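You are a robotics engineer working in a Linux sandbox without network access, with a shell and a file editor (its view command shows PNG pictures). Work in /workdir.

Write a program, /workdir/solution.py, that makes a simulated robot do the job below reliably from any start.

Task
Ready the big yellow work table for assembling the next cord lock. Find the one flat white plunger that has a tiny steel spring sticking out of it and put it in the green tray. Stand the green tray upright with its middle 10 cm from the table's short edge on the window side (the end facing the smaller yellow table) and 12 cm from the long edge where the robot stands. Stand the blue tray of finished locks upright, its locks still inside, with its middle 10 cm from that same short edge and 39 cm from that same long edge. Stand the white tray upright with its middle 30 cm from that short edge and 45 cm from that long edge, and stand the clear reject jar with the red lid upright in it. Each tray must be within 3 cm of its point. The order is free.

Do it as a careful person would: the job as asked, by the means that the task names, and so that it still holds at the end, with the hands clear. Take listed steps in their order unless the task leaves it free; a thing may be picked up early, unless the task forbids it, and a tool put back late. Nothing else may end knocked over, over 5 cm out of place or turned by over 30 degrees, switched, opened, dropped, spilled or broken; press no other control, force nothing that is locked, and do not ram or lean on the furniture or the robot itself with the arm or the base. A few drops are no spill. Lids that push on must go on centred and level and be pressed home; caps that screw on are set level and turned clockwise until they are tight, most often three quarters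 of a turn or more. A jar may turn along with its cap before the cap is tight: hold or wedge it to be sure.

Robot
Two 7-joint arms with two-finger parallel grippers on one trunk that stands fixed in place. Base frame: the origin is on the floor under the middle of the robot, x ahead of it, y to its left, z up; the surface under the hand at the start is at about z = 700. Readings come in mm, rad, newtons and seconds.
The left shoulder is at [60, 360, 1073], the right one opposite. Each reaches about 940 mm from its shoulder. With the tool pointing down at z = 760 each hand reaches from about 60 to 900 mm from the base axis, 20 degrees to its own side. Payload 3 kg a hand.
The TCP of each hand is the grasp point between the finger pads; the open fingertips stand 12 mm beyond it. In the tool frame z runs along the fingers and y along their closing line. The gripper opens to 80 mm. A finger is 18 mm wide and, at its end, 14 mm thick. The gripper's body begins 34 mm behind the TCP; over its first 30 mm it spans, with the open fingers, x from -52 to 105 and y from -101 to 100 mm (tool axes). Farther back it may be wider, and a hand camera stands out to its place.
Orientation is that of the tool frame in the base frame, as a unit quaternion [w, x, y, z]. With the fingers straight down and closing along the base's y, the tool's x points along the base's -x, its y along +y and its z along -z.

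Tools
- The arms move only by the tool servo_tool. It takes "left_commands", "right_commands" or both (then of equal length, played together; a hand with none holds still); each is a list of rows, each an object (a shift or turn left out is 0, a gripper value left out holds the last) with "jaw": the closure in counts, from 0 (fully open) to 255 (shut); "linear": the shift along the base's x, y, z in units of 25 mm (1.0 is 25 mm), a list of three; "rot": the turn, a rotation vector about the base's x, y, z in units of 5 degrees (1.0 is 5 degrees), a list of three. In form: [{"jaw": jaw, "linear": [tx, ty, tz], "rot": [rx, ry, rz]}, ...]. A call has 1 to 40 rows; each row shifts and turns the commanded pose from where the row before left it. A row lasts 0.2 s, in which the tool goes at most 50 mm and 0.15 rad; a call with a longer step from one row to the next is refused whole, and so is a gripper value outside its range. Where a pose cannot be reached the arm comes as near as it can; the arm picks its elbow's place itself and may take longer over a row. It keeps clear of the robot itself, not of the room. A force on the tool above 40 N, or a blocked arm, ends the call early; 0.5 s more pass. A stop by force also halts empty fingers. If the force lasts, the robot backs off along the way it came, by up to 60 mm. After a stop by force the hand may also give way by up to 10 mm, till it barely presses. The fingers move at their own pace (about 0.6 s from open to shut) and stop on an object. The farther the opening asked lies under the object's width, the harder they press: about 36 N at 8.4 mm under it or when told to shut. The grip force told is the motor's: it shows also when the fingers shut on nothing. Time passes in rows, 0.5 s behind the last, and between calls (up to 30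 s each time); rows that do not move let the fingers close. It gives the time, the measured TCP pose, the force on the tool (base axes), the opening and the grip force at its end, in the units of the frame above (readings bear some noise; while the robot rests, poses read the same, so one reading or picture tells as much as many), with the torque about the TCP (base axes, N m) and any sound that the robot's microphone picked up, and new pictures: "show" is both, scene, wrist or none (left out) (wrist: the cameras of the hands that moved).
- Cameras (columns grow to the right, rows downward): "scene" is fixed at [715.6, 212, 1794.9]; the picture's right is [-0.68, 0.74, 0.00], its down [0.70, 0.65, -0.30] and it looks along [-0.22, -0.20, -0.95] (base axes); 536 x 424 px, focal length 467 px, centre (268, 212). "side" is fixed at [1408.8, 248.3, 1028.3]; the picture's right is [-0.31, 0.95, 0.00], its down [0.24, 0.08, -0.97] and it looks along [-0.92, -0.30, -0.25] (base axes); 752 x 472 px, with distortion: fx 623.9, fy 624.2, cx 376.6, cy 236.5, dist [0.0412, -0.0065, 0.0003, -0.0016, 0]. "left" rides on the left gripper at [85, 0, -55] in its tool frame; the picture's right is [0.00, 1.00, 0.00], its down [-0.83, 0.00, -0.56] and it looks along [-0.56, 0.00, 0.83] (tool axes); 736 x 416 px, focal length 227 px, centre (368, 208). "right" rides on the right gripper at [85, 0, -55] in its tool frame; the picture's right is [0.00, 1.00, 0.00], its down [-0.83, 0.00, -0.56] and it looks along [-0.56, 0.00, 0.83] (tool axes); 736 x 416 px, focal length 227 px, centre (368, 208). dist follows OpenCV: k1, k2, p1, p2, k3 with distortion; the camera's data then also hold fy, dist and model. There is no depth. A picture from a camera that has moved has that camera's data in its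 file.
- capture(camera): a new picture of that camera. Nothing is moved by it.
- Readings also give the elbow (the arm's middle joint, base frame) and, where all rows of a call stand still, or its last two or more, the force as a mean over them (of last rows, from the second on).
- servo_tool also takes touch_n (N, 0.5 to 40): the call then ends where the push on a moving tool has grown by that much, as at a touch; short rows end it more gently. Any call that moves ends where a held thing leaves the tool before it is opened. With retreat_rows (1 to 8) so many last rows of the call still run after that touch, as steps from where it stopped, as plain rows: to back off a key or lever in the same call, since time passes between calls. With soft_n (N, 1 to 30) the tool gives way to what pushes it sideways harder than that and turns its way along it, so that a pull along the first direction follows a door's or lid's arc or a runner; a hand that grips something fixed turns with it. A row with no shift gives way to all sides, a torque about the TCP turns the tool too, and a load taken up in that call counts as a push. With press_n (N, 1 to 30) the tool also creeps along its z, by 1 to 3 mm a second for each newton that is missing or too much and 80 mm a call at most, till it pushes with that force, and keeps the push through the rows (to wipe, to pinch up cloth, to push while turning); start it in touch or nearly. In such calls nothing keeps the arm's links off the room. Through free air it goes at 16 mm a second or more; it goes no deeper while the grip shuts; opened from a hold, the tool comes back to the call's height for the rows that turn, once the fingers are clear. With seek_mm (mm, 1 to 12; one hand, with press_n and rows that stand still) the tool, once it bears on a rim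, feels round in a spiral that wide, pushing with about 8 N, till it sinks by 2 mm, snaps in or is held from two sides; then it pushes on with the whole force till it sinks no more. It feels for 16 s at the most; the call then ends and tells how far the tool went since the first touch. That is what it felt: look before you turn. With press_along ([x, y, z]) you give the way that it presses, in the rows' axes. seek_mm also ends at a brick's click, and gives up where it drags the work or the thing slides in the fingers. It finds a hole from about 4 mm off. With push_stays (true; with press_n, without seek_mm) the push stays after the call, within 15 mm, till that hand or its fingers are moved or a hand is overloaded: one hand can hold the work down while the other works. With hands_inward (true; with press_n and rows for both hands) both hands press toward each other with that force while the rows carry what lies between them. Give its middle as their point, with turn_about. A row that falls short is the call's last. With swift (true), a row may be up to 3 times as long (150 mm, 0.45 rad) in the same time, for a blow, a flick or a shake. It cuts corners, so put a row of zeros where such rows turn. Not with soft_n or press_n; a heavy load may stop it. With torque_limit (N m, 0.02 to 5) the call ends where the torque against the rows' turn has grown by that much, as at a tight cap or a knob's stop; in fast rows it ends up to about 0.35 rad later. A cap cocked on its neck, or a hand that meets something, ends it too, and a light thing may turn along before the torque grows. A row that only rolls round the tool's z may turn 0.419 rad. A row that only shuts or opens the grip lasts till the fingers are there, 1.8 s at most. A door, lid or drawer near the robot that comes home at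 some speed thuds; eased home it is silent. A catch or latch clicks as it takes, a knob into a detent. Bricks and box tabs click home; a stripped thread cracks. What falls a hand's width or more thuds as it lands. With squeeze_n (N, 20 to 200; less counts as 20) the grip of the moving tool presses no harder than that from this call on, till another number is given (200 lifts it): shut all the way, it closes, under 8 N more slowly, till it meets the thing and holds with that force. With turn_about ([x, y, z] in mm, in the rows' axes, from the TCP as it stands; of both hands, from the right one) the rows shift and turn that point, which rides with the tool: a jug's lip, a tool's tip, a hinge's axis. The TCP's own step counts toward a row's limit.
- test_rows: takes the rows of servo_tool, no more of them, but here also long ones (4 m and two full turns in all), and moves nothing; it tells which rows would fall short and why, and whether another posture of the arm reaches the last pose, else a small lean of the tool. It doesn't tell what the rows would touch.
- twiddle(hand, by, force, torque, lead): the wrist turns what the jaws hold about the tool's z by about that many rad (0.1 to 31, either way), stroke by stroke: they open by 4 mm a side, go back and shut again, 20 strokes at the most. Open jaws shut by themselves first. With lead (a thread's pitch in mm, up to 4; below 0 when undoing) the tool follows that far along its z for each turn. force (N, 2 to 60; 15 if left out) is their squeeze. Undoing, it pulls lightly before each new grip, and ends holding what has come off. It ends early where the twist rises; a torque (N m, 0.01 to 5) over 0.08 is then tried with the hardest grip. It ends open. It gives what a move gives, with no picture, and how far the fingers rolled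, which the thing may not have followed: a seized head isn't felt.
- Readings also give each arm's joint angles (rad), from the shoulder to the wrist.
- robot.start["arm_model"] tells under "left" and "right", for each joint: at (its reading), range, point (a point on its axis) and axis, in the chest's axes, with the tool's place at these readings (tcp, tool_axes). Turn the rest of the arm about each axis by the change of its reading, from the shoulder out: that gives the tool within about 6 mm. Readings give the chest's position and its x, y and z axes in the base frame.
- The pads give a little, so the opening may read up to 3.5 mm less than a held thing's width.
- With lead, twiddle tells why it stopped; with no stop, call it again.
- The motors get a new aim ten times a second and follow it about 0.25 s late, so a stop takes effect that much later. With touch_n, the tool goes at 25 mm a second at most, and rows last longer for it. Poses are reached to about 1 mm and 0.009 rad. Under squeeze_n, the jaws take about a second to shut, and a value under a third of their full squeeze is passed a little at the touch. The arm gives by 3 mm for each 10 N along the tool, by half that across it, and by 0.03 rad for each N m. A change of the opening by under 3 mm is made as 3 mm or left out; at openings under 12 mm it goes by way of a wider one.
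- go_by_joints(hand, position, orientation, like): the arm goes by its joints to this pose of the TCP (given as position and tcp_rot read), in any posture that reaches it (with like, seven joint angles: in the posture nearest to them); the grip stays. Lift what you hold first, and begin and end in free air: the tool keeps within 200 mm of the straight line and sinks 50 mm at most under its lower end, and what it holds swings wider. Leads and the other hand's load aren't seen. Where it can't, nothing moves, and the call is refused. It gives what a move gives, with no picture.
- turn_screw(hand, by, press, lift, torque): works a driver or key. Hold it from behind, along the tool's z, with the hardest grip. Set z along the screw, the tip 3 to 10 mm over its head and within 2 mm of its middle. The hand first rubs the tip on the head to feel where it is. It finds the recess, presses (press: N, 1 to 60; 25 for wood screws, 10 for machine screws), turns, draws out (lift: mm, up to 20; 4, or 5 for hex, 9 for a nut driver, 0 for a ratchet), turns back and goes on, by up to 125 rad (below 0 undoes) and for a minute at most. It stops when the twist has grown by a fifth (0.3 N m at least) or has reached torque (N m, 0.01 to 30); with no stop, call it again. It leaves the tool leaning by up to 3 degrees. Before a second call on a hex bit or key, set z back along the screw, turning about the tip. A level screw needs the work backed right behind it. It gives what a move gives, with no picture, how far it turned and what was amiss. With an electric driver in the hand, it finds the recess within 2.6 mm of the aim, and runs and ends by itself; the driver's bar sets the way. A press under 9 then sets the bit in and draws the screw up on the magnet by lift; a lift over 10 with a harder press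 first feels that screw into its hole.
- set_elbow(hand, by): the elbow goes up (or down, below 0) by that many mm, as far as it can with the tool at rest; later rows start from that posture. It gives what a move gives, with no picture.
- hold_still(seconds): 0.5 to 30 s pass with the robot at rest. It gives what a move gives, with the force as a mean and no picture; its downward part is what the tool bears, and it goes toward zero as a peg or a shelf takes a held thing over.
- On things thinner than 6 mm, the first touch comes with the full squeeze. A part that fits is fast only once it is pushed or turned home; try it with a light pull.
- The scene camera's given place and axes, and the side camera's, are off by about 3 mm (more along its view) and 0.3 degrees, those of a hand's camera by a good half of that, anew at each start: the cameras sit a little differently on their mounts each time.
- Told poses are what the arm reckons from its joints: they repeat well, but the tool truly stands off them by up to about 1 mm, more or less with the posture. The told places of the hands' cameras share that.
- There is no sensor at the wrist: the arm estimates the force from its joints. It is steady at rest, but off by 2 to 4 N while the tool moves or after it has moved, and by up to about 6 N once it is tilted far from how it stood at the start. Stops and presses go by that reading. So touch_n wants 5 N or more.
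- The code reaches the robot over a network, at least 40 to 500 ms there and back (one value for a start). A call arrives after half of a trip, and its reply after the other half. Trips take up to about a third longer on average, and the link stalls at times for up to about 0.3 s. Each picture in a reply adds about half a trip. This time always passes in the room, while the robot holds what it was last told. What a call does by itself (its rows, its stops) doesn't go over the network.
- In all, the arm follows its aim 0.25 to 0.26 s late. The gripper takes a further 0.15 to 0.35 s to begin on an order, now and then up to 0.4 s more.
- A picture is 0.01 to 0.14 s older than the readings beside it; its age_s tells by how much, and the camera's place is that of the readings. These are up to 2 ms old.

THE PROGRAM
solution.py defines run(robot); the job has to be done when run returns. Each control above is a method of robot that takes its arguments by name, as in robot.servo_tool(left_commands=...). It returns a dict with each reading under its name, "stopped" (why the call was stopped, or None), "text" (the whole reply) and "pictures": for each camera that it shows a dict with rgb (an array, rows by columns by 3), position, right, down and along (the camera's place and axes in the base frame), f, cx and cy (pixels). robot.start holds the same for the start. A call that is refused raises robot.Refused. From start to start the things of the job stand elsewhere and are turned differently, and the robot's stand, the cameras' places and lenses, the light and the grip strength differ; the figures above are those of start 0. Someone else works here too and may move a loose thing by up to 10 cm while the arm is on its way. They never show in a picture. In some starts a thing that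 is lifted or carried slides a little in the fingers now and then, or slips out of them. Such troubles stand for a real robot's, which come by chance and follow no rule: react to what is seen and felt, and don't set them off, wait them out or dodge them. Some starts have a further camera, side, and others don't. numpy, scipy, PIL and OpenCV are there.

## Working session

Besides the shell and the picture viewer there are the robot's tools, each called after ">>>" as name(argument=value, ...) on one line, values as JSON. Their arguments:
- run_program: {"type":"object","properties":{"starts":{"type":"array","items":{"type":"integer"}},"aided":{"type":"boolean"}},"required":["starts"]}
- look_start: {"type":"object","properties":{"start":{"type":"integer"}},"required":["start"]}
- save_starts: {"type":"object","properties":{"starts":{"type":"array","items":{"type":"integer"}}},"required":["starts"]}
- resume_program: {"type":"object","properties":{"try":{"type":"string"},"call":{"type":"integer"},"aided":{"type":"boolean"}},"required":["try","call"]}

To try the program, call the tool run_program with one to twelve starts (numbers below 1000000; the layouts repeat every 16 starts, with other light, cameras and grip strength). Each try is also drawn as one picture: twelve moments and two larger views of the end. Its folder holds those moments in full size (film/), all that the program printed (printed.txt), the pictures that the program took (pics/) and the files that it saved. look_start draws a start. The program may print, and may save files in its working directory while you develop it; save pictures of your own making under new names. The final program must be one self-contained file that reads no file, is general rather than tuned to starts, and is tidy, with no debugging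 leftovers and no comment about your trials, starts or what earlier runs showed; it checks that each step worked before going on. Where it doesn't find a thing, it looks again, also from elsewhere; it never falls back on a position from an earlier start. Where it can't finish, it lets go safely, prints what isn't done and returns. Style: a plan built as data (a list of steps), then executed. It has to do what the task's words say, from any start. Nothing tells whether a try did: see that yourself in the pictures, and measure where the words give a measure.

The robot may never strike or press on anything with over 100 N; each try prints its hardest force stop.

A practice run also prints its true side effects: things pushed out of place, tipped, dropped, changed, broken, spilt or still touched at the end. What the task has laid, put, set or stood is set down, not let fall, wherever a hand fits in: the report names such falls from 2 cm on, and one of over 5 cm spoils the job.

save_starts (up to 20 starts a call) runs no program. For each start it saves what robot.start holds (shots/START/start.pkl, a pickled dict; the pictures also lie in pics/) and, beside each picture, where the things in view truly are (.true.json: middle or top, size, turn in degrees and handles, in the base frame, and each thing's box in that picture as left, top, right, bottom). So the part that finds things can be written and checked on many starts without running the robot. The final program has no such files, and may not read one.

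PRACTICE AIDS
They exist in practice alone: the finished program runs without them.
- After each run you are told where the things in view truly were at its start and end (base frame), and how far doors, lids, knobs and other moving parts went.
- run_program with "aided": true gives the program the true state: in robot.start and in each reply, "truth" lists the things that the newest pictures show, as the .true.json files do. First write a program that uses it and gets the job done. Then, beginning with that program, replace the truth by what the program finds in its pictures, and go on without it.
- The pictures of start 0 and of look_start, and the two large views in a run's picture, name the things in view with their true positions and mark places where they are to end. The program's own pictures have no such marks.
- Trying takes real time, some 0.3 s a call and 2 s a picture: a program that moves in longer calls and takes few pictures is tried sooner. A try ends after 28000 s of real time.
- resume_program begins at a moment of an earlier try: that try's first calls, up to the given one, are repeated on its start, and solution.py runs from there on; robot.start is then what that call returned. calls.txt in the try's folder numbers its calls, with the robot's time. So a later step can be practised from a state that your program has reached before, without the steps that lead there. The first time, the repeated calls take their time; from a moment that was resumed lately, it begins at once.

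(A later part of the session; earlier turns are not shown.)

View /workdir/dev/m0.png

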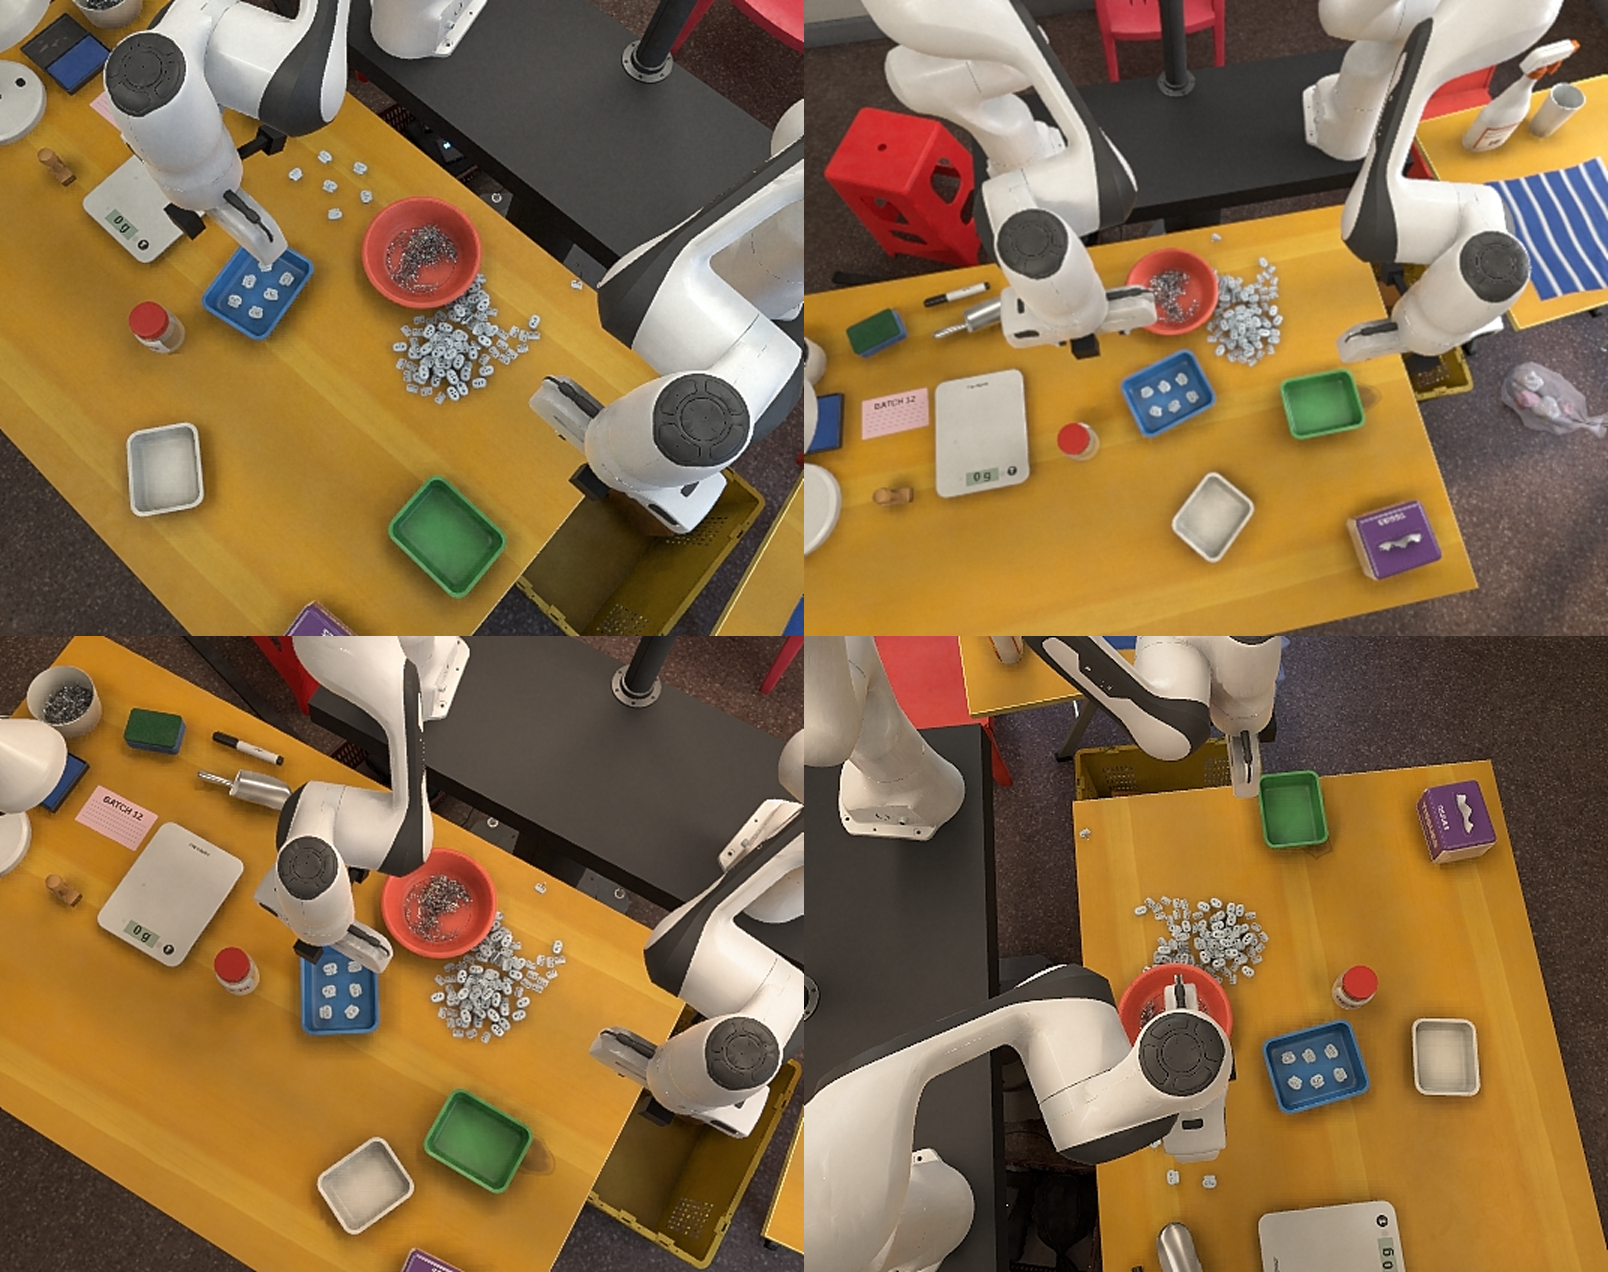

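View /workdir/dev/m1.png

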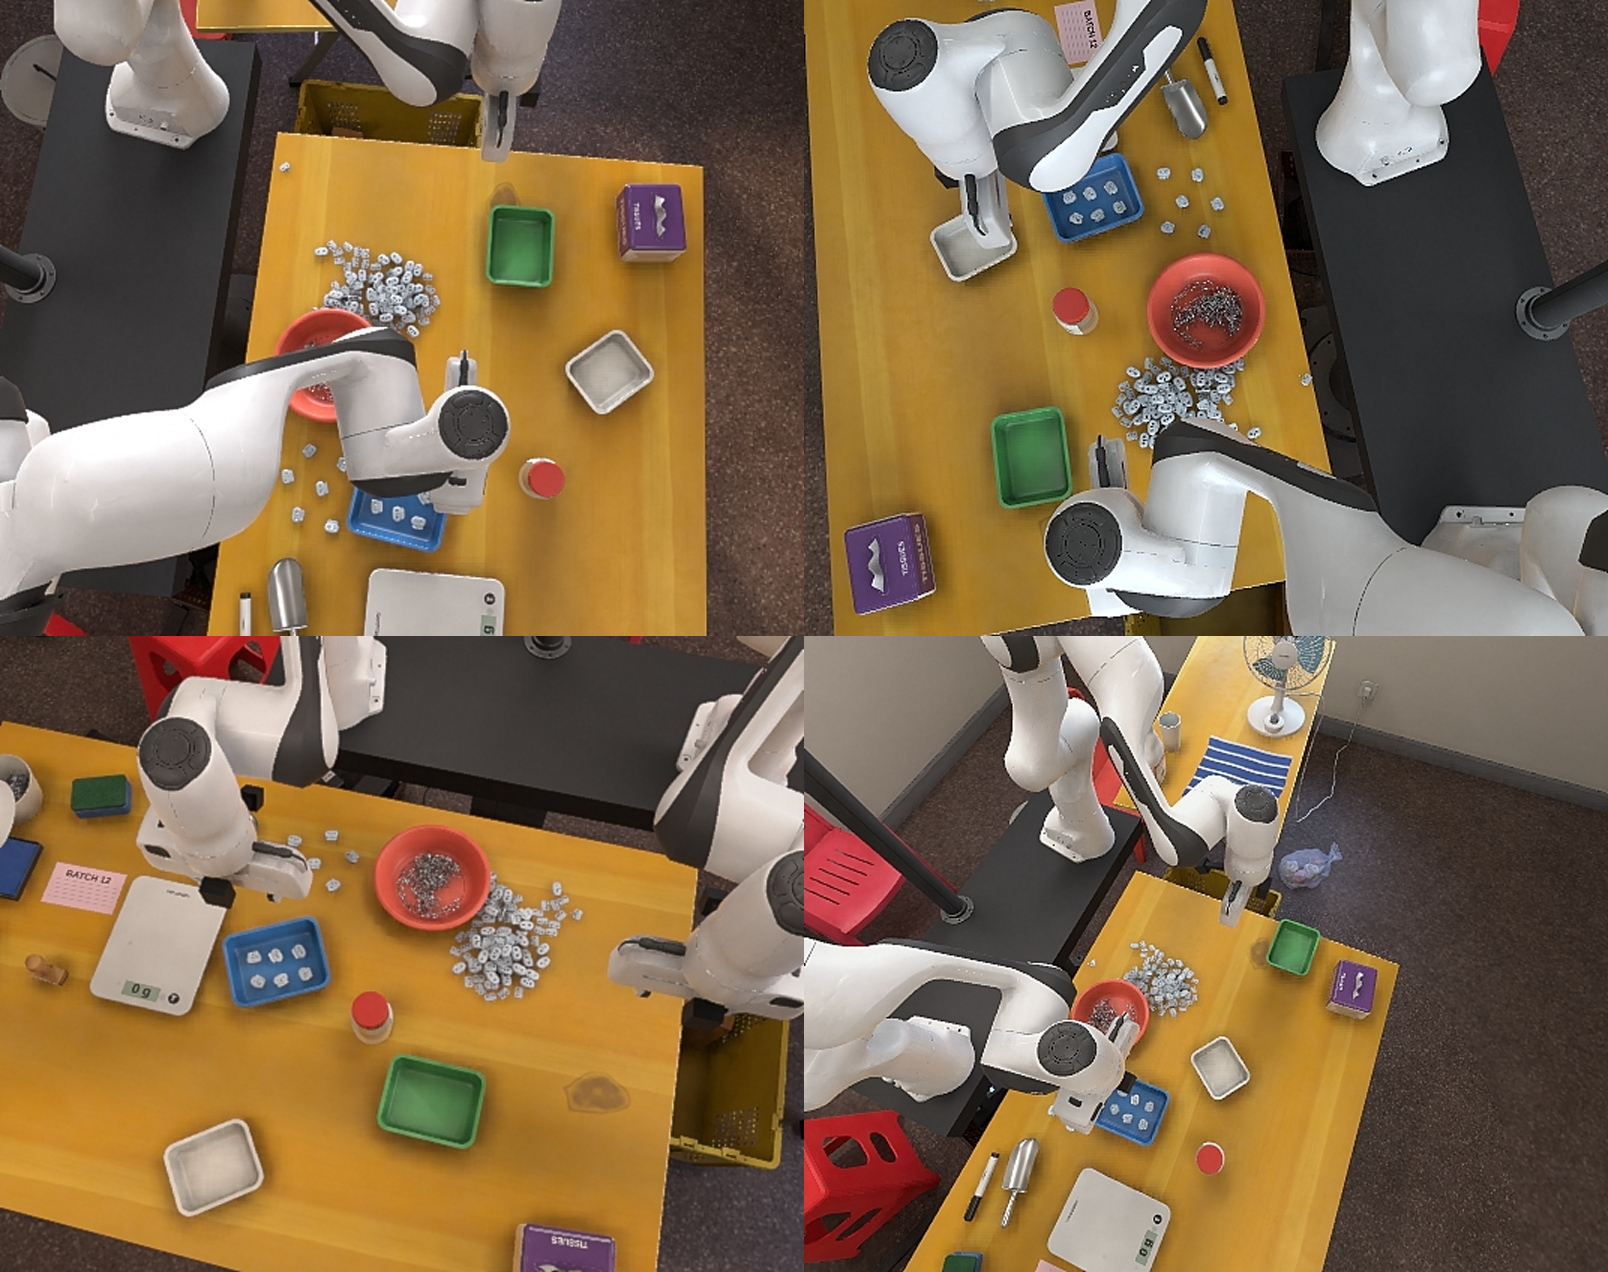

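View /workdir/dev/m2.png

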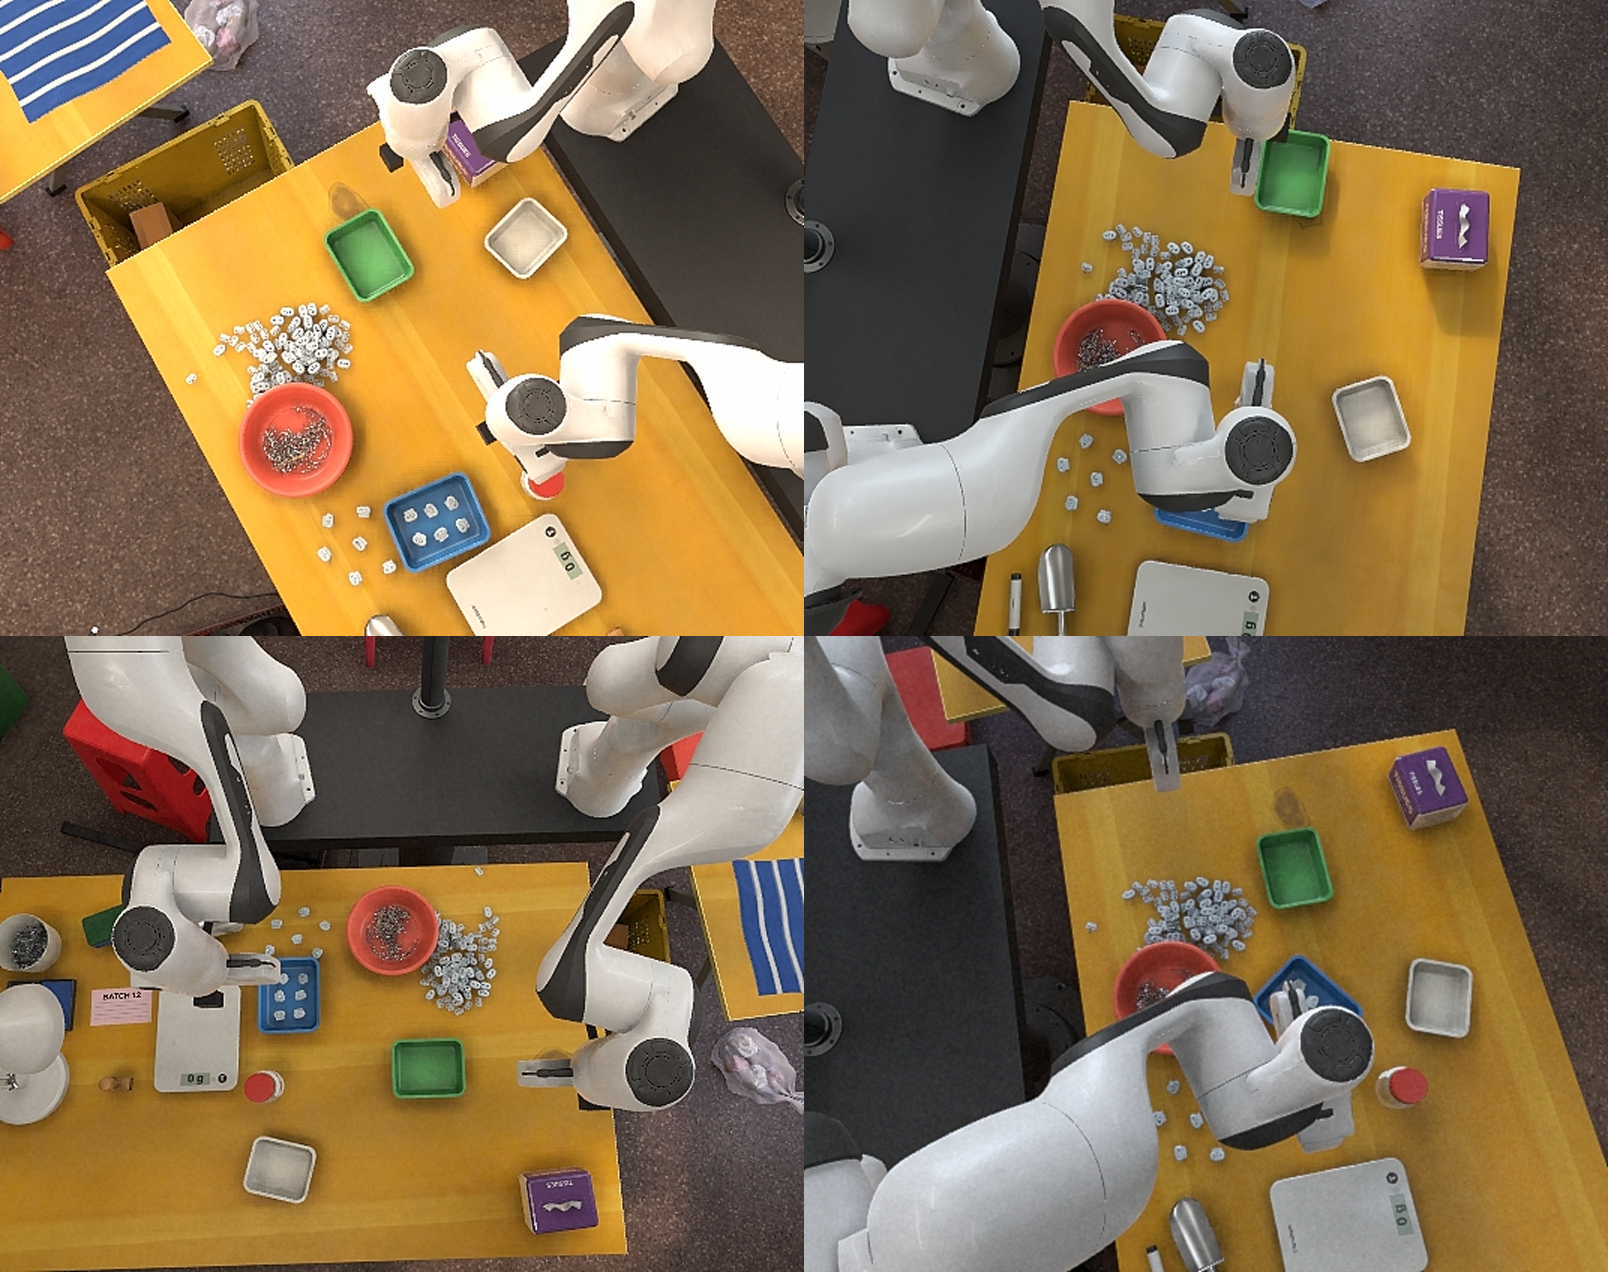

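View /workdir/dev/m3.png

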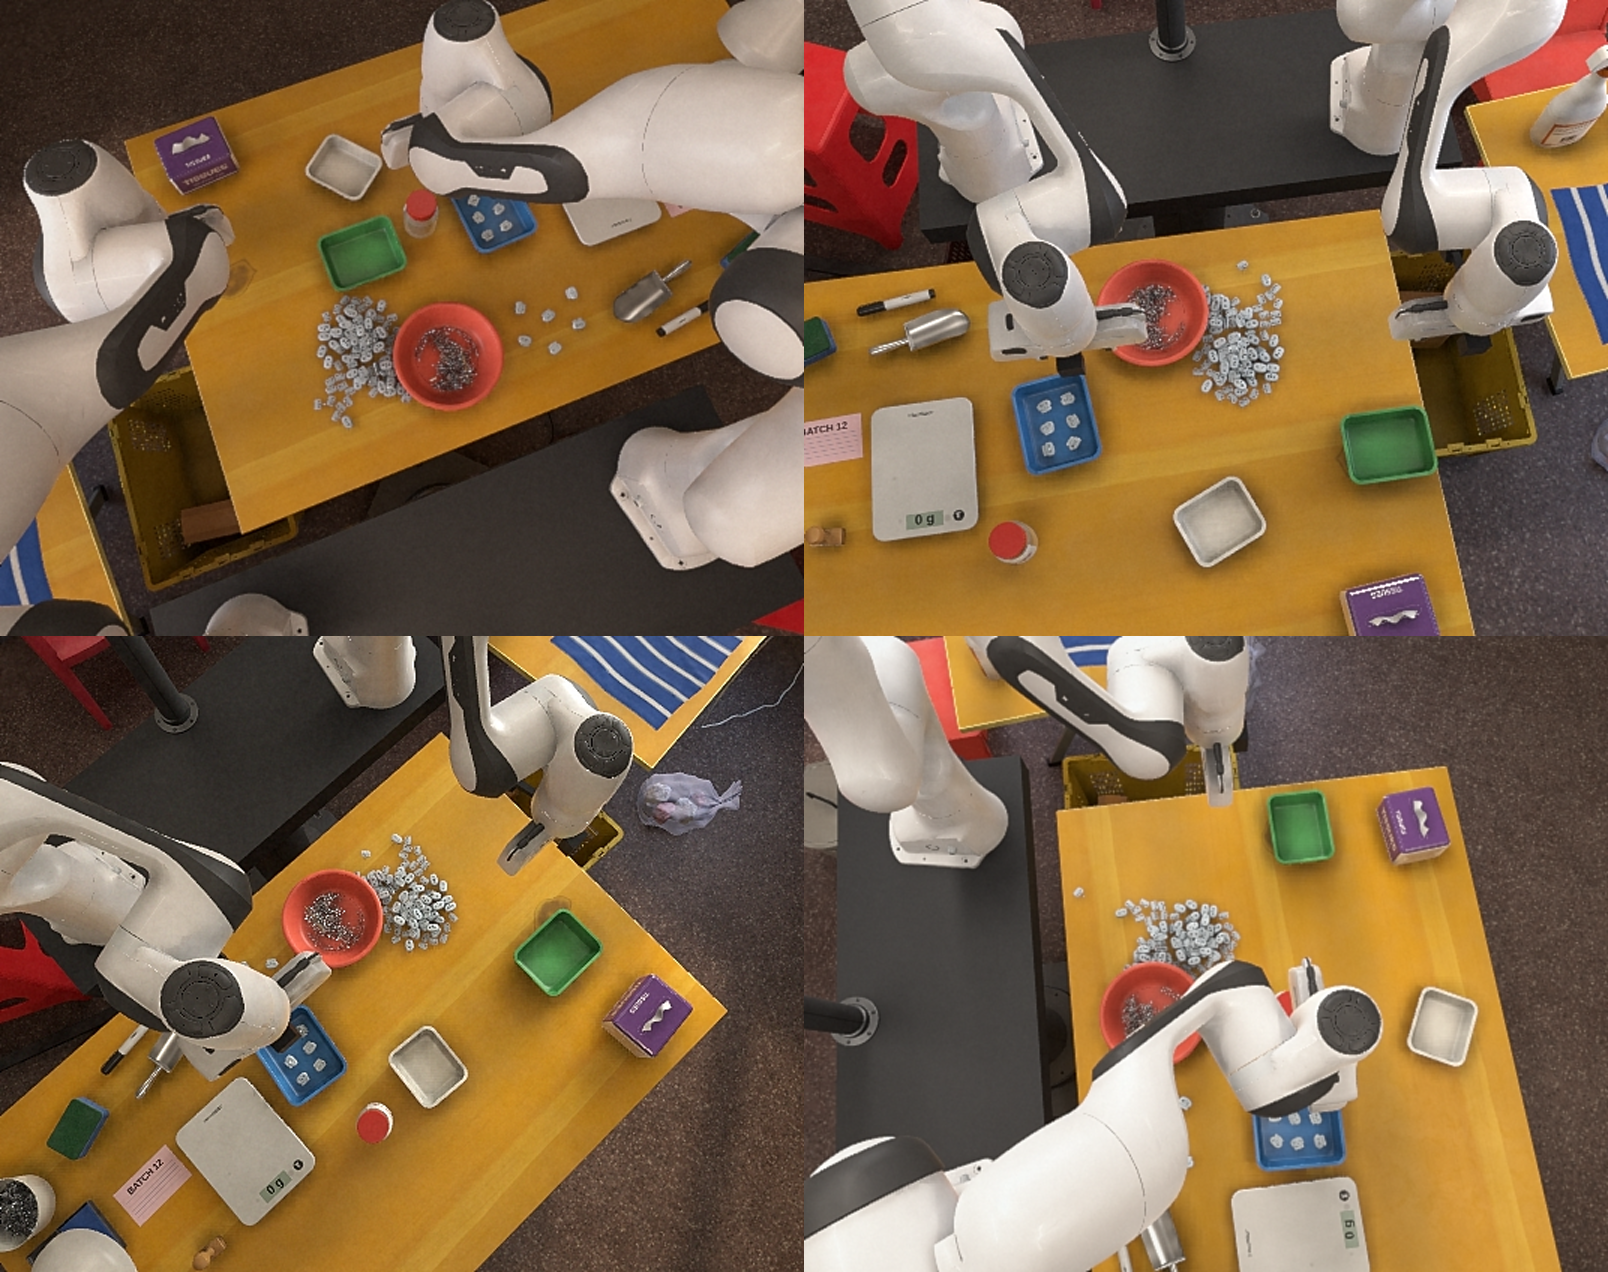

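>>> look_start(start=8)

```text
time: 0.0
left_position: [524.2, 53.7, 918.9]
left_tcp_rot: [0.0, 0.0, 1.0, 0.001]
left_contact_force: [0.0, 0.0, 0.0]
left_moment: [0.0, 0.0, 0.0]
left_width: 80.0
left_finger_force: 0.0
left_joint angles: [0.506, 0.236, 0.079, 2.189, -0.03, 0.717, 0.604]
left_elbow: [191.0, 280.2, 1360.9]
right_position: [446.2, -356.3, 965.4]
right_tcp_rot: [0.0, 0.0, 1.0, 0.001]
right_contact_force: [0.0, 0.0, 0.0]
right_moment: [0.0, 0.0, 0.0]
right_width: 80.0
right_finger_force: 0.1
right_joint angles: [-0.045, -0.326, 0.058, 2.723, 0.03, 0.745, -0.012]
right_elbow: [37.1, -354.1, 1399.0]
chest position: [0.1, 0.1, 1073.0]
chest axes: [[1.0, 0.0004, 0.0], [-0.0004, 1.0, 0.0], [0.0, 0.0, 1.0]]
pictures: runs/002_start8/pics/000_scene.png, runs/002_start8/pics/000_right.png, runs/002_start8/pics/000_left.png, runs/002_start8/pics/000_side.png
```

View /workdir/runs/002_start8/pics/000_scene.png

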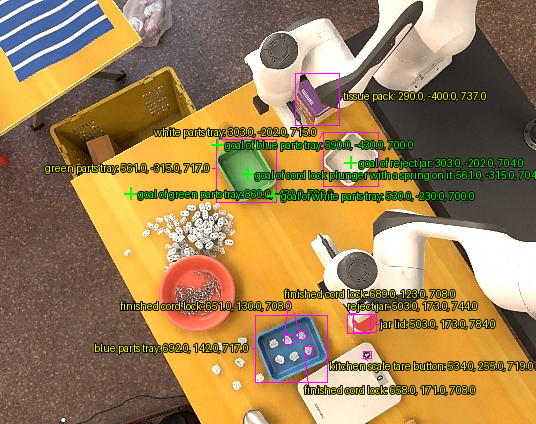

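View /workdir/runs/002_start8/pics/000_right.png

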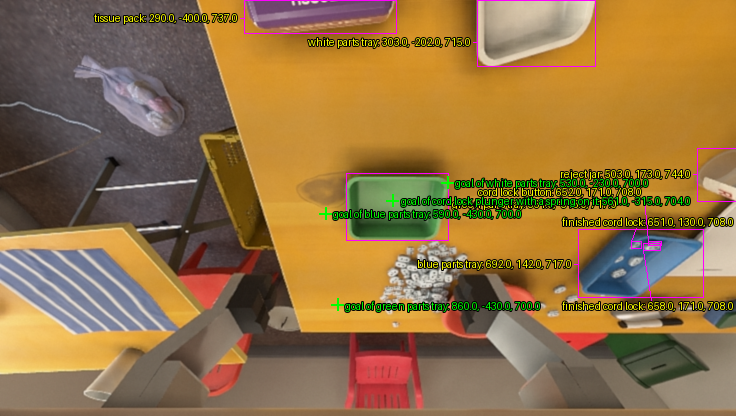

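View /workdir/runs/002_start8/pics/000_side.png

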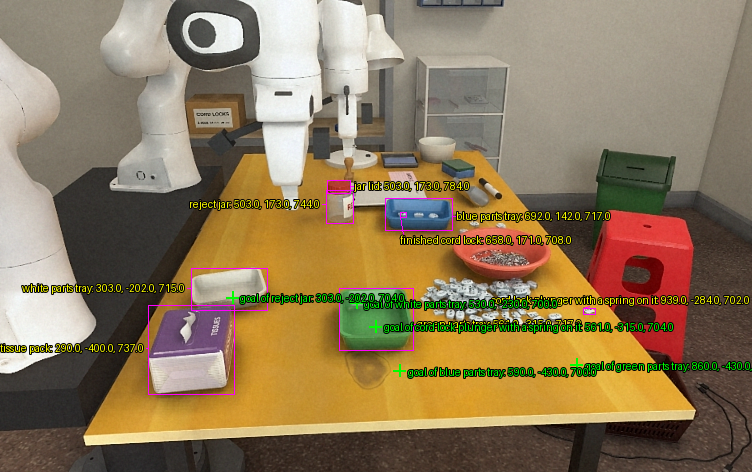

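```bash
cd /workdir; cat > dev/base.py <<'E'
import numpy as np, pickle, json, time
from scipy.spatial.transform import Rotation as Rot
def quat2R(q): return Rot.from_quat([q[1],q[2],q[3],q[0]]).as_matrix()
def R2quat(R):
    q=Rot.from_matrix(R).as_quat(); return [q[3],q[0],q[1],q[2]]
DOWN=np.diag([-1.,1,-1])
def Rz(a): return Rot.from_euler('z',a,degrees=True).as_matrix()
def Ry(a): return Rot.from_euler('y',a,degrees=True).as_matrix()
def Rx(a): return Rot.from_euler('x',a,degrees=True).as_matrix()
class B:
    def __init__(s,robot):
        s.r=robot; s.s=dict(robot.start); s.truth={}; s.upd(robot.start); s.n=0
    def upd(s,r):
        for k,v in r.items(): s.s[k]=v
        tr=r.get('truth')
        if tr:
            for t in (tr if isinstance(tr,list) else tr.get('things',[])):
                s.truth[t['name']]=t
        return r
    def pose(s,h): return np.array(s.s[h+'_position'],float),quat2R(s.s[h+'_tcp_rot'])
    def rows(s,h,p,R=None,step=40,jaw=None,ang=0.13):
        p0,R0=s.pose(h)
        if R is None:R=R0
        d=np.array(p,float)-p0; w=Rot.from_matrix(R@R0.T).as_rotvec()
        n=int(max(1,np.ceil(np.linalg.norm(d)/step),np.ceil(np.linalg.norm(w)/ang)))
        row={'linear':(d/n/25).tolist(),'rot':(np.degrees(w)/n/5).tolist()}
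        if jaw is not None: row['jaw']=int(jaw)
        return [dict(row) for _ in range(n)]
    def move(s,h,p,R=None,step=40,jaw=None,**kw):
        rows=s.rows(h,p,R,step,jaw)
        for i in range(0,len(rows),40):
            r=s.upd(s.r.servo_tool(**{h+'_commands':rows[i:i+40]},**kw))
            if r['stopped']: print('stopped',r['stopped']);break
        return r
    def jaw(s,h,j,**kw):
        return s.upd(s.r.servo_tool(**{h+'_commands':[{'jaw':int(j)}]},**kw))
    def cap(s,c,name=None):
        r=s.upd(s.r.capture(camera=c)); p=r['pictures'][c]
        s.n+=1
        return p
E
cat > dev/e1.py <<'E'
def run(robot):
    b=B(robot)
    print(type(robot.start['truth']), str(robot.start['truth'])[:600])
    h='left'
    b.move(h,[450,150,950],DOWN)
    b.cap(h); b.cap('scene')
    pl=b.truth.get('cord lock plunger with a spring on it'); print(pl)
    c=np.array(pl['centre'])
    for z,dx in ((850,60),(790,40),(750,20)):
        r=b.move(h,[c[0]+dx,c[1],z],DOWN); b.cap(h)
    print(r['text'])
    b.move(h,[c[0],c[1],850],DOWN)
    R=Ry(30)@DOWN
    for z in (800,760):
        cam=np.array([c[0],c[1],z+70]); p=cam-R@np.array([85,0,-55]); print(p)
        r=b.move(h,p,R); b.cap(h)
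    print(r['text'])
    b.move(h,[c[0],c[1],850],DOWN)
    r=robot.test_rows(left_commands=[{'linear':[20,0,-4]},{'linear':[5,0,0]}]); print({k:v for k,v in r.items()})
    for name in ('green parts tray',):
        c=np.array(b.truth[name]['centre'])
        b.move(h,[c[0],c[1],800],DOWN); b.cap(h)
    b.move(h,[450,350,950],DOWN)
    h='right'
    for name in ('blue parts tray','reject jar'):
        c=np.array(b.truth[name]['centre'])
        b.move(h,[c[0],c[1],840],DOWN); b.cap(h)
    print(list(b.truth.values()))
E
cat dev/base.py dev/e1.py > solution.py
```

```text
(no output)
```

>>> run_program(starts=[6], aided=true)

```text
start 6: the program ran to its end; ended at 29 s after 23 calls; force stops 0; side effects: none; picture: runs/003_start6/film.png
truly, at the start (base frame, mm): cord lock plunger with a spring on it middle [366.0, 145.0, 702.0], turned -13.0 degrees; pass tray top [729.0, -23.0, 704.0], turned -90.0 degrees; green parts tray middle [729.0, -23.0, 717.0], turned -90.0 degrees; assembly spot top [310.0, 150.0, 700.0], turned -90.0 degrees; blue parts tray middle [572.0, -312.0, 717.0], turned -62.0 degrees; yellow work table top [650.0, -70.0, 700.0], turned -90.0 degrees; white parts tray middle [894.0, -308.0, 715.0], turned 126.0 degrees; reject jar middle [630.0, -140.0, 744.0], turned -92.0 degrees; reject tray top [894.0, -308.0, 704.0], turned 126.0 degrees; cord lock button middle [559.0, -325.0, 708.0], slid to -0.0 (shut 0.0, open 3.0); finished cord lock middle [554.0, -321.0, 708.0], turned -135.0 degrees; finished cord lock middle [569.0, -355.0, 708.0], turned 120.0 degrees; cord lock button middle [563.0, -358.0, 708.0], slid to -0.0 (shut 0.0, open 3.0); cord lock button middle [543.0, -291.0, 708.0], slid to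 -0.0 (shut 0.0, open 3.0); finished cord lock middle [593.0, -302.0, 708.0], turned -46.0 degrees; finished cord lock middle [539.0, -286.0, 708.0], turned -136.0 degrees
truly, at the end (base frame, mm): cord lock plunger with a spring on it middle [366.0, 145.0, 702.0], turned -13.0 degrees; pass tray top [729.0, -23.0, 704.0], turned -90.0 degrees; green parts tray middle [729.0, -23.0, 717.0], turned -90.0 degrees; assembly spot top [310.0, 150.0, 700.0], turned -90.0 degrees; blue parts tray middle [572.0, -312.0, 717.0], turned -62.0 degrees; yellow work table top [650.0, -70.0, 700.0], turned -90.0 degrees; white parts tray middle [894.0, -308.0, 715.0], turned 126.0 degrees; reject jar middle [630.0, -140.0, 744.0], turned -92.0 degrees; reject tray top [894.0, -308.0, 704.0], turned 126.0 degrees; jar lid middle [630.0, -140.0, 784.0], turned -92.0 degrees; cord lock button middle [572.0, -263.0, 708.0], slid to -0.0 (shut 0.0, open 3.0); finished cord lock middle [576.0, -268.0, 708.0], turned 37.0 degrees; cord lock button middle [597.0, -298.0, 708.0], slid to -0.0 (shut 0.0, open 3.0); finished cord lock middle [593.0, -302.0, 708.0], turned -46.0 degrees; cord lock housing middle [506.0, -27.0, 704.0], turned 141.0 degrees; finished cord lock middle [539.0, -286.0, 708.0], turned -136.0 degrees
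truly, parts that move: cord lock button slides from 0 (shut) to 3 (open) mm: -0 at the start, -0 to -0 on the way, -0 at the end
 -151.0, 'tilt': 0, 'foot_top_z': [700.0, 704.0]}, {'name': 'cord lock plunger', 'centre': [394.0, 112.0, 702.0], 'size': [18.0, 14.0, 4.0], 'yaw': 94.0, 'tilt': 0, 'foot_top_z': [700.0, 704.0]}, {'name': 'cord lock housing', 'centre': [328.0, 104.0, 704.0], 'size': [24.0, 16.0, 8.0], 'yaw': 12.0, 'tilt': 0, 'foot_top_z': [700.0, 708.0]}, {'name': 'cord lock plunger', 'centre': [362.0, 92.0, 702.0], 'size': [18.0, 14.0, 4.0], 'yaw': -166.0, 'tilt': 0, 'foot_top_z': [700.0, 704.0]}], 'pictures': {}}
[{'name': 'cord lock plunger with a spring on it', 'centre': [366.0, 145.0, 702.0], 'size': [18.0, 14.0, 4.0], 'yaw': -13.0, 'tilt': 0, 'foot_top_z': [700.0, 703.0]}, {'name': 'pass tray', 'top': [729.0, -23.0, 704.0], 'size': [122.0, 92.0], 'yaw': -90.0}, {'name': 'green parts tray', 'centre': [729.0, -23.0, 717.0], 'size': [140.0, 110.0, 35.0], 'yaw': -90.0, 'tilt': 0, 'foot_top_z': [700.0, 735.0]}, {'name': 'assembly spot', 'top': [310.0, 150.0, 700.0], 'size': [280.0, 150.0], 'yaw': -90.0}, {'name': 'blue parts tray', 'centre': [572.0, -312.0, 717.0], 'size': [150.0, 120.0, 35.0], 'yaw': -62.0, 'tilt': 0, 'foot_top_z': [700.0, 735.0]}, {'name': 'yellow work table', 'top': [650.0, -70.0, 700.0], 'size': [680.0, 170.0], 'yaw': -90.0}, {'name': 'white parts tray', 'centre': [894.0, -308.0, 715.0], 'size': [120.0, 100.0, 30.0], 'yaw': 126.0, 'tilt': 0, 'foot_top_z': [700.0, 730.0]}, {'name': 'reject jar', 'centre': [630.0, -140.0, 744.0], 'size': [64.0, 64.0, 88.0], 'yaw': -92.0, 'tilt': 0, 'foot_top_z': [700.0, 788.0]}, {'name': 'reject tray', 'top': [894.0, -308.0, 704.0], 'size': [102.0, 82.0], 'yaw': 126.0}, {'name': 'cord lock button', 'centre':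 [597.0, -298.0, 708.0], 'moves': 'slides', 'axis': [-0.72, -0.69, 0.0], 'now': -0.0, 'shut_open': [0.0, 3.0]}, {'name': 'finished cord lock', 'centre': [539.0, -286.0, 708.0], 'size': [24.0, 16.0, 8.0], 'yaw': -136.0, 'tilt': 0, 'foot_top_z': [704.0, 712.0]}, {'name': 'cord lock housing', 'centre': [506.0, -27.0, 704.0], 'size': [24.0, 16.0, 8.0], 'yaw': 141.0, 'tilt': 0, 'foot_top_z': [700.0, 708.0]}, {'name': 'cord lock plunger', 'centre': [515.0, 7.0, 702.0], 'size': [18.0, 14.0, 4.0], 'yaw': -78.0, 'tilt': 0, 'foot_top_z': [700.0, 703.0]}, {'name': 'coil spring', 'centre': [365.0, 139.0, 702.0], 'size': [3.0, 12.0, 2.0], 'yaw': -13.0, 'tilt': 0, 'foot_top_z': [701.0, 703.0]}, {'name': 'jar lid', 'centre': [630.0, -140.0, 784.0], 'size': [54.0, 54.0, 15.0], 'yaw': -92.0, 'tilt': 0, 'foot_top_z': [776.0, 791.0]}]
```

```bash
cd /workdir/runs/003_start6; ls . pics; cut -c1-700 printed.txt | head -70; cat calls.txt | cut -c1-200 | head -30
```

```text
.:
calls.txt
film
film.png
pics
printed.txt
solution.py

pics:
000_left.json
000_left.png
000_right.json
000_right.png
000_scene.json
000_scene.png
000_side.json
000_side.png
002_left.json
002_left.png
003_scene.json
003_scene.png
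005_left.json
005_left.png
007_left.json
007_left.png
010_left.json
010_left.png
013_left.json
013_left.png
016_left.json
016_left.png
021_left.json
021_left.png
025_right.json
025_right.png
027_right.json
027_right.png
<class 'list'> [{'name': 'cord lock plunger with a spring on it', 'centre': [366.0, 145.0, 702.0], 'size': [18.0, 14.0, 4.0], 'yaw': -13.0, 'tilt': 0, 'foot_top_z': [700.0, 703.0]}, {'name': 'pass tray', 'top': [729.0, -23.0, 704.0], 'size': [122.0, 92.0], 'yaw': -90.0}, {'name': 'green parts tray', 'centre': [729.0, -23.0, 717.0], 'size': [140.0, 110.0, 35.0], 'yaw': -90.0, 'tilt': 0, 'foot_top_z': [700.0, 735.0]}, {'name': 'assembly spot', 'top': [310.0, 150.0, 700.0], 'size': [280.0, 150.0], 'yaw': -90.0}, {'name': 'blue parts tray', 'centre': [572.0, -312.0, 717.0], 'size': [150.0, 120.0, 35.0], 'yaw': -
{'name': 'cord lock plunger with a spring on it', 'centre': [366.0, 145.0, 702.0], 'size': [18.0, 14.0, 4.0], 'yaw': -13.0, 'tilt': 0, 'foot_top_z': [700.0, 703.0]}
time: 8.2
left_position: [385.7, 145.2, 750.2]
left_tcp_rot: [-0.001, 0.0, 1.0, 0.0]
left_contact_force: [0.0, 0.3, 0.0]
left_moment: [-0.23, 0.21, -0.04]
left_width: 79.9
left_finger_force: 0.1
left_joint angles: [0.461, 0.387, 0.056, 2.684, -0.284, 0.075, 0.798]
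left_elbow: [232.9, 269.2, 1334.1]
right_position: [556.6, -324.8, 965.0]
right_tcp_rot: [0.0, 0.0, 1.0, 0.0]
right_contact_force: [0.2, -2.3, 0.3]
right_moment: [0.28, -0.16, 0.23]
right_width: 79.9
right_finger_force: 0.0
right_joint angles: [0.077, 0.0, -0.007, 2.367, 0.0, 0.775, 0.072]
right_elbow: [141.9, -354.1, 1388.9]
left joints allow a turn about the tool's z of: [5.061, -2.269]
chest position: [-0.3, 0.1, 1072.9]
chest axes: [[1.0, 0.0, 0.0001], [0.0, 1.0, -0.0001], [-0.0001, 0.0001, 1.0]]
[412.11215932 145.         779.86860279]
[412.11215932 145.         739.86860279]
time: 14.1
left_position: [412.8, 144.9, 740.4]
left_tcp_rot: [-0.256, 0.0, 0.967, 0.002]
left_contact_force: [-0.8, 1.9, -0.2]
left_moment: [-0.44, -0.08, 0.11]
left_width: 79.9
left_finger_force: 0.2
left_joint angles: [0.225, 0.548, 0.232, 2.3, 0.134, 0.78, 0.332]
left_elbow: [282.9, 289.9, 1301.0]
right_position: [556.7, -325.0, 964.9]
right_tcp_rot: [0.0, 0.0, 1.0, 0.0]
right_contact_force: [0.3, -0.9, -1.3]
right_moment: [-0.03, -0.08, 0.07]
right_width: 79.9
right_finger_force: 0.0
right_joint angles: [0.077, 0.0, -0.007, 2.367, 0.0, 0.775, 0.072]
right_elbow: [143.0, -353.9, 1388.9]
left joints allow a turn about the tool's z of: [4.712, -2.269]
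chest position: [-0.2, -0.0, 1072.9]
chest axes: [[1.0, 0.0, 0.0], [0.0, 1.0, 0.0], [0.0, 0.0, 1.0]]
{'stopped': None, 'text': 'left hand would fall short: row 1, 2 (row 1: the arm is stretched; short by 37.0 mm and 0.0 rad; no clear posture reaches the last pose from here)', 'left hand would fall short': 'row 1, 2 (row 1: the arm is stretched; short by 37.0 mm and 0.0 rad; no clear posture reaches the last pose from here)', 'truth': [{'name': 'cord lock plunger with a spring on it', 'centre': [366.0, 145.0, 702.0], 'size': [18.0, 14.0, 4.0], 'yaw': -13.0, 'tilt': 0, 'foot_top_z': [700.0, 703.0]}, {'name': 'pass tray', 'top': [729.0, -23.0, 704.0], 'size': [122.0, 92.0], 'yaw': -90.0}, {'name': 'green parts tray', 'centre': [729.0, -23.0, 717.0], 'size': [140.0, 110.0, 35.0], 'yaw': -90.0, 
[{'name': 'cord lock plunger with a spring on it', 'centre': [366.0, 145.0, 702.0], 'size': [18.0, 14.0, 4.0], 'yaw': -13.0, 'tilt': 0, 'foot_top_z': [700.0, 703.0]}, {'name': 'pass tray', 'top': [729.0, -23.0, 704.0], 'size': [122.0, 92.0], 'yaw': -90.0}, {'name': 'green parts tray', 'centre': [729.0, -23.0, 717.0], 'size': [140.0, 110.0, 35.0], 'yaw': -90.0, 'tilt': 0, 'foot_top_z': [700.0, 735.0]}, {'name': 'assembly spot', 'top': [310.0, 150.0, 700.0], 'size': [280.0, 150.0], 'yaw': -90.0}, {'name': 'blue parts tray', 'centre': [572.0, -312.0, 717.0], 'size': [150.0, 120.0, 35.0], 'yaw': -62.0, 'tilt': 0, 'foot_top_z': [700.0, 735.0]}, {'name': 'yellow work table', 'top': [650.0, -70.0, 
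1 1.8 s servo_tool
2 2.1 s capture
3 2.7 s capture
4 4.4 s servo_tool
5 4.9 s capture
6 6.3 s servo_tool
7 6.7 s capture
8 8.2 s servo_tool
9 8.5 s capture
10 10.1 s servo_tool
11 12.0 s servo_tool
12 12.5 s capture
13 14.1 s servo_tool
14 14.4 s capture
15 16.2 s servo_tool
16 16.6 s test_rows
17 19.8 s servo_tool
18 20.1 s capture
19 24.6 s servo_tool
20 26.2 s servo_tool
21 26.6 s capture
22 28.6 s servo_tool
23 29.1 s capture
```

```bash
cd /workdir/runs/003_start6/pics; python3 - <<'E'
import cv2,numpy as np
L=lambda n:cv2.imread(n+'.png')
a=[L(n) for n in('002_left','005_left','007_left','010_left','013_left','016_left')]
cv2.imwrite('/workdir/dev/v.png',np.vstack([np.hstack(a[i:i+2]) for i in(0,2,4)]))
a=[L(n) for n in('021_left','025_right','027_right')]
a.append(cv2.resize(L('016_left')[140:275,250:490],(736,416),interpolation=cv2.INTER_CUBIC))
cv2.imwrite('/workdir/dev/v2.png',np.vstack([np.hstack(a[i:i+2]) for i in(0,2)]))
E
```

```text
(no output)
```

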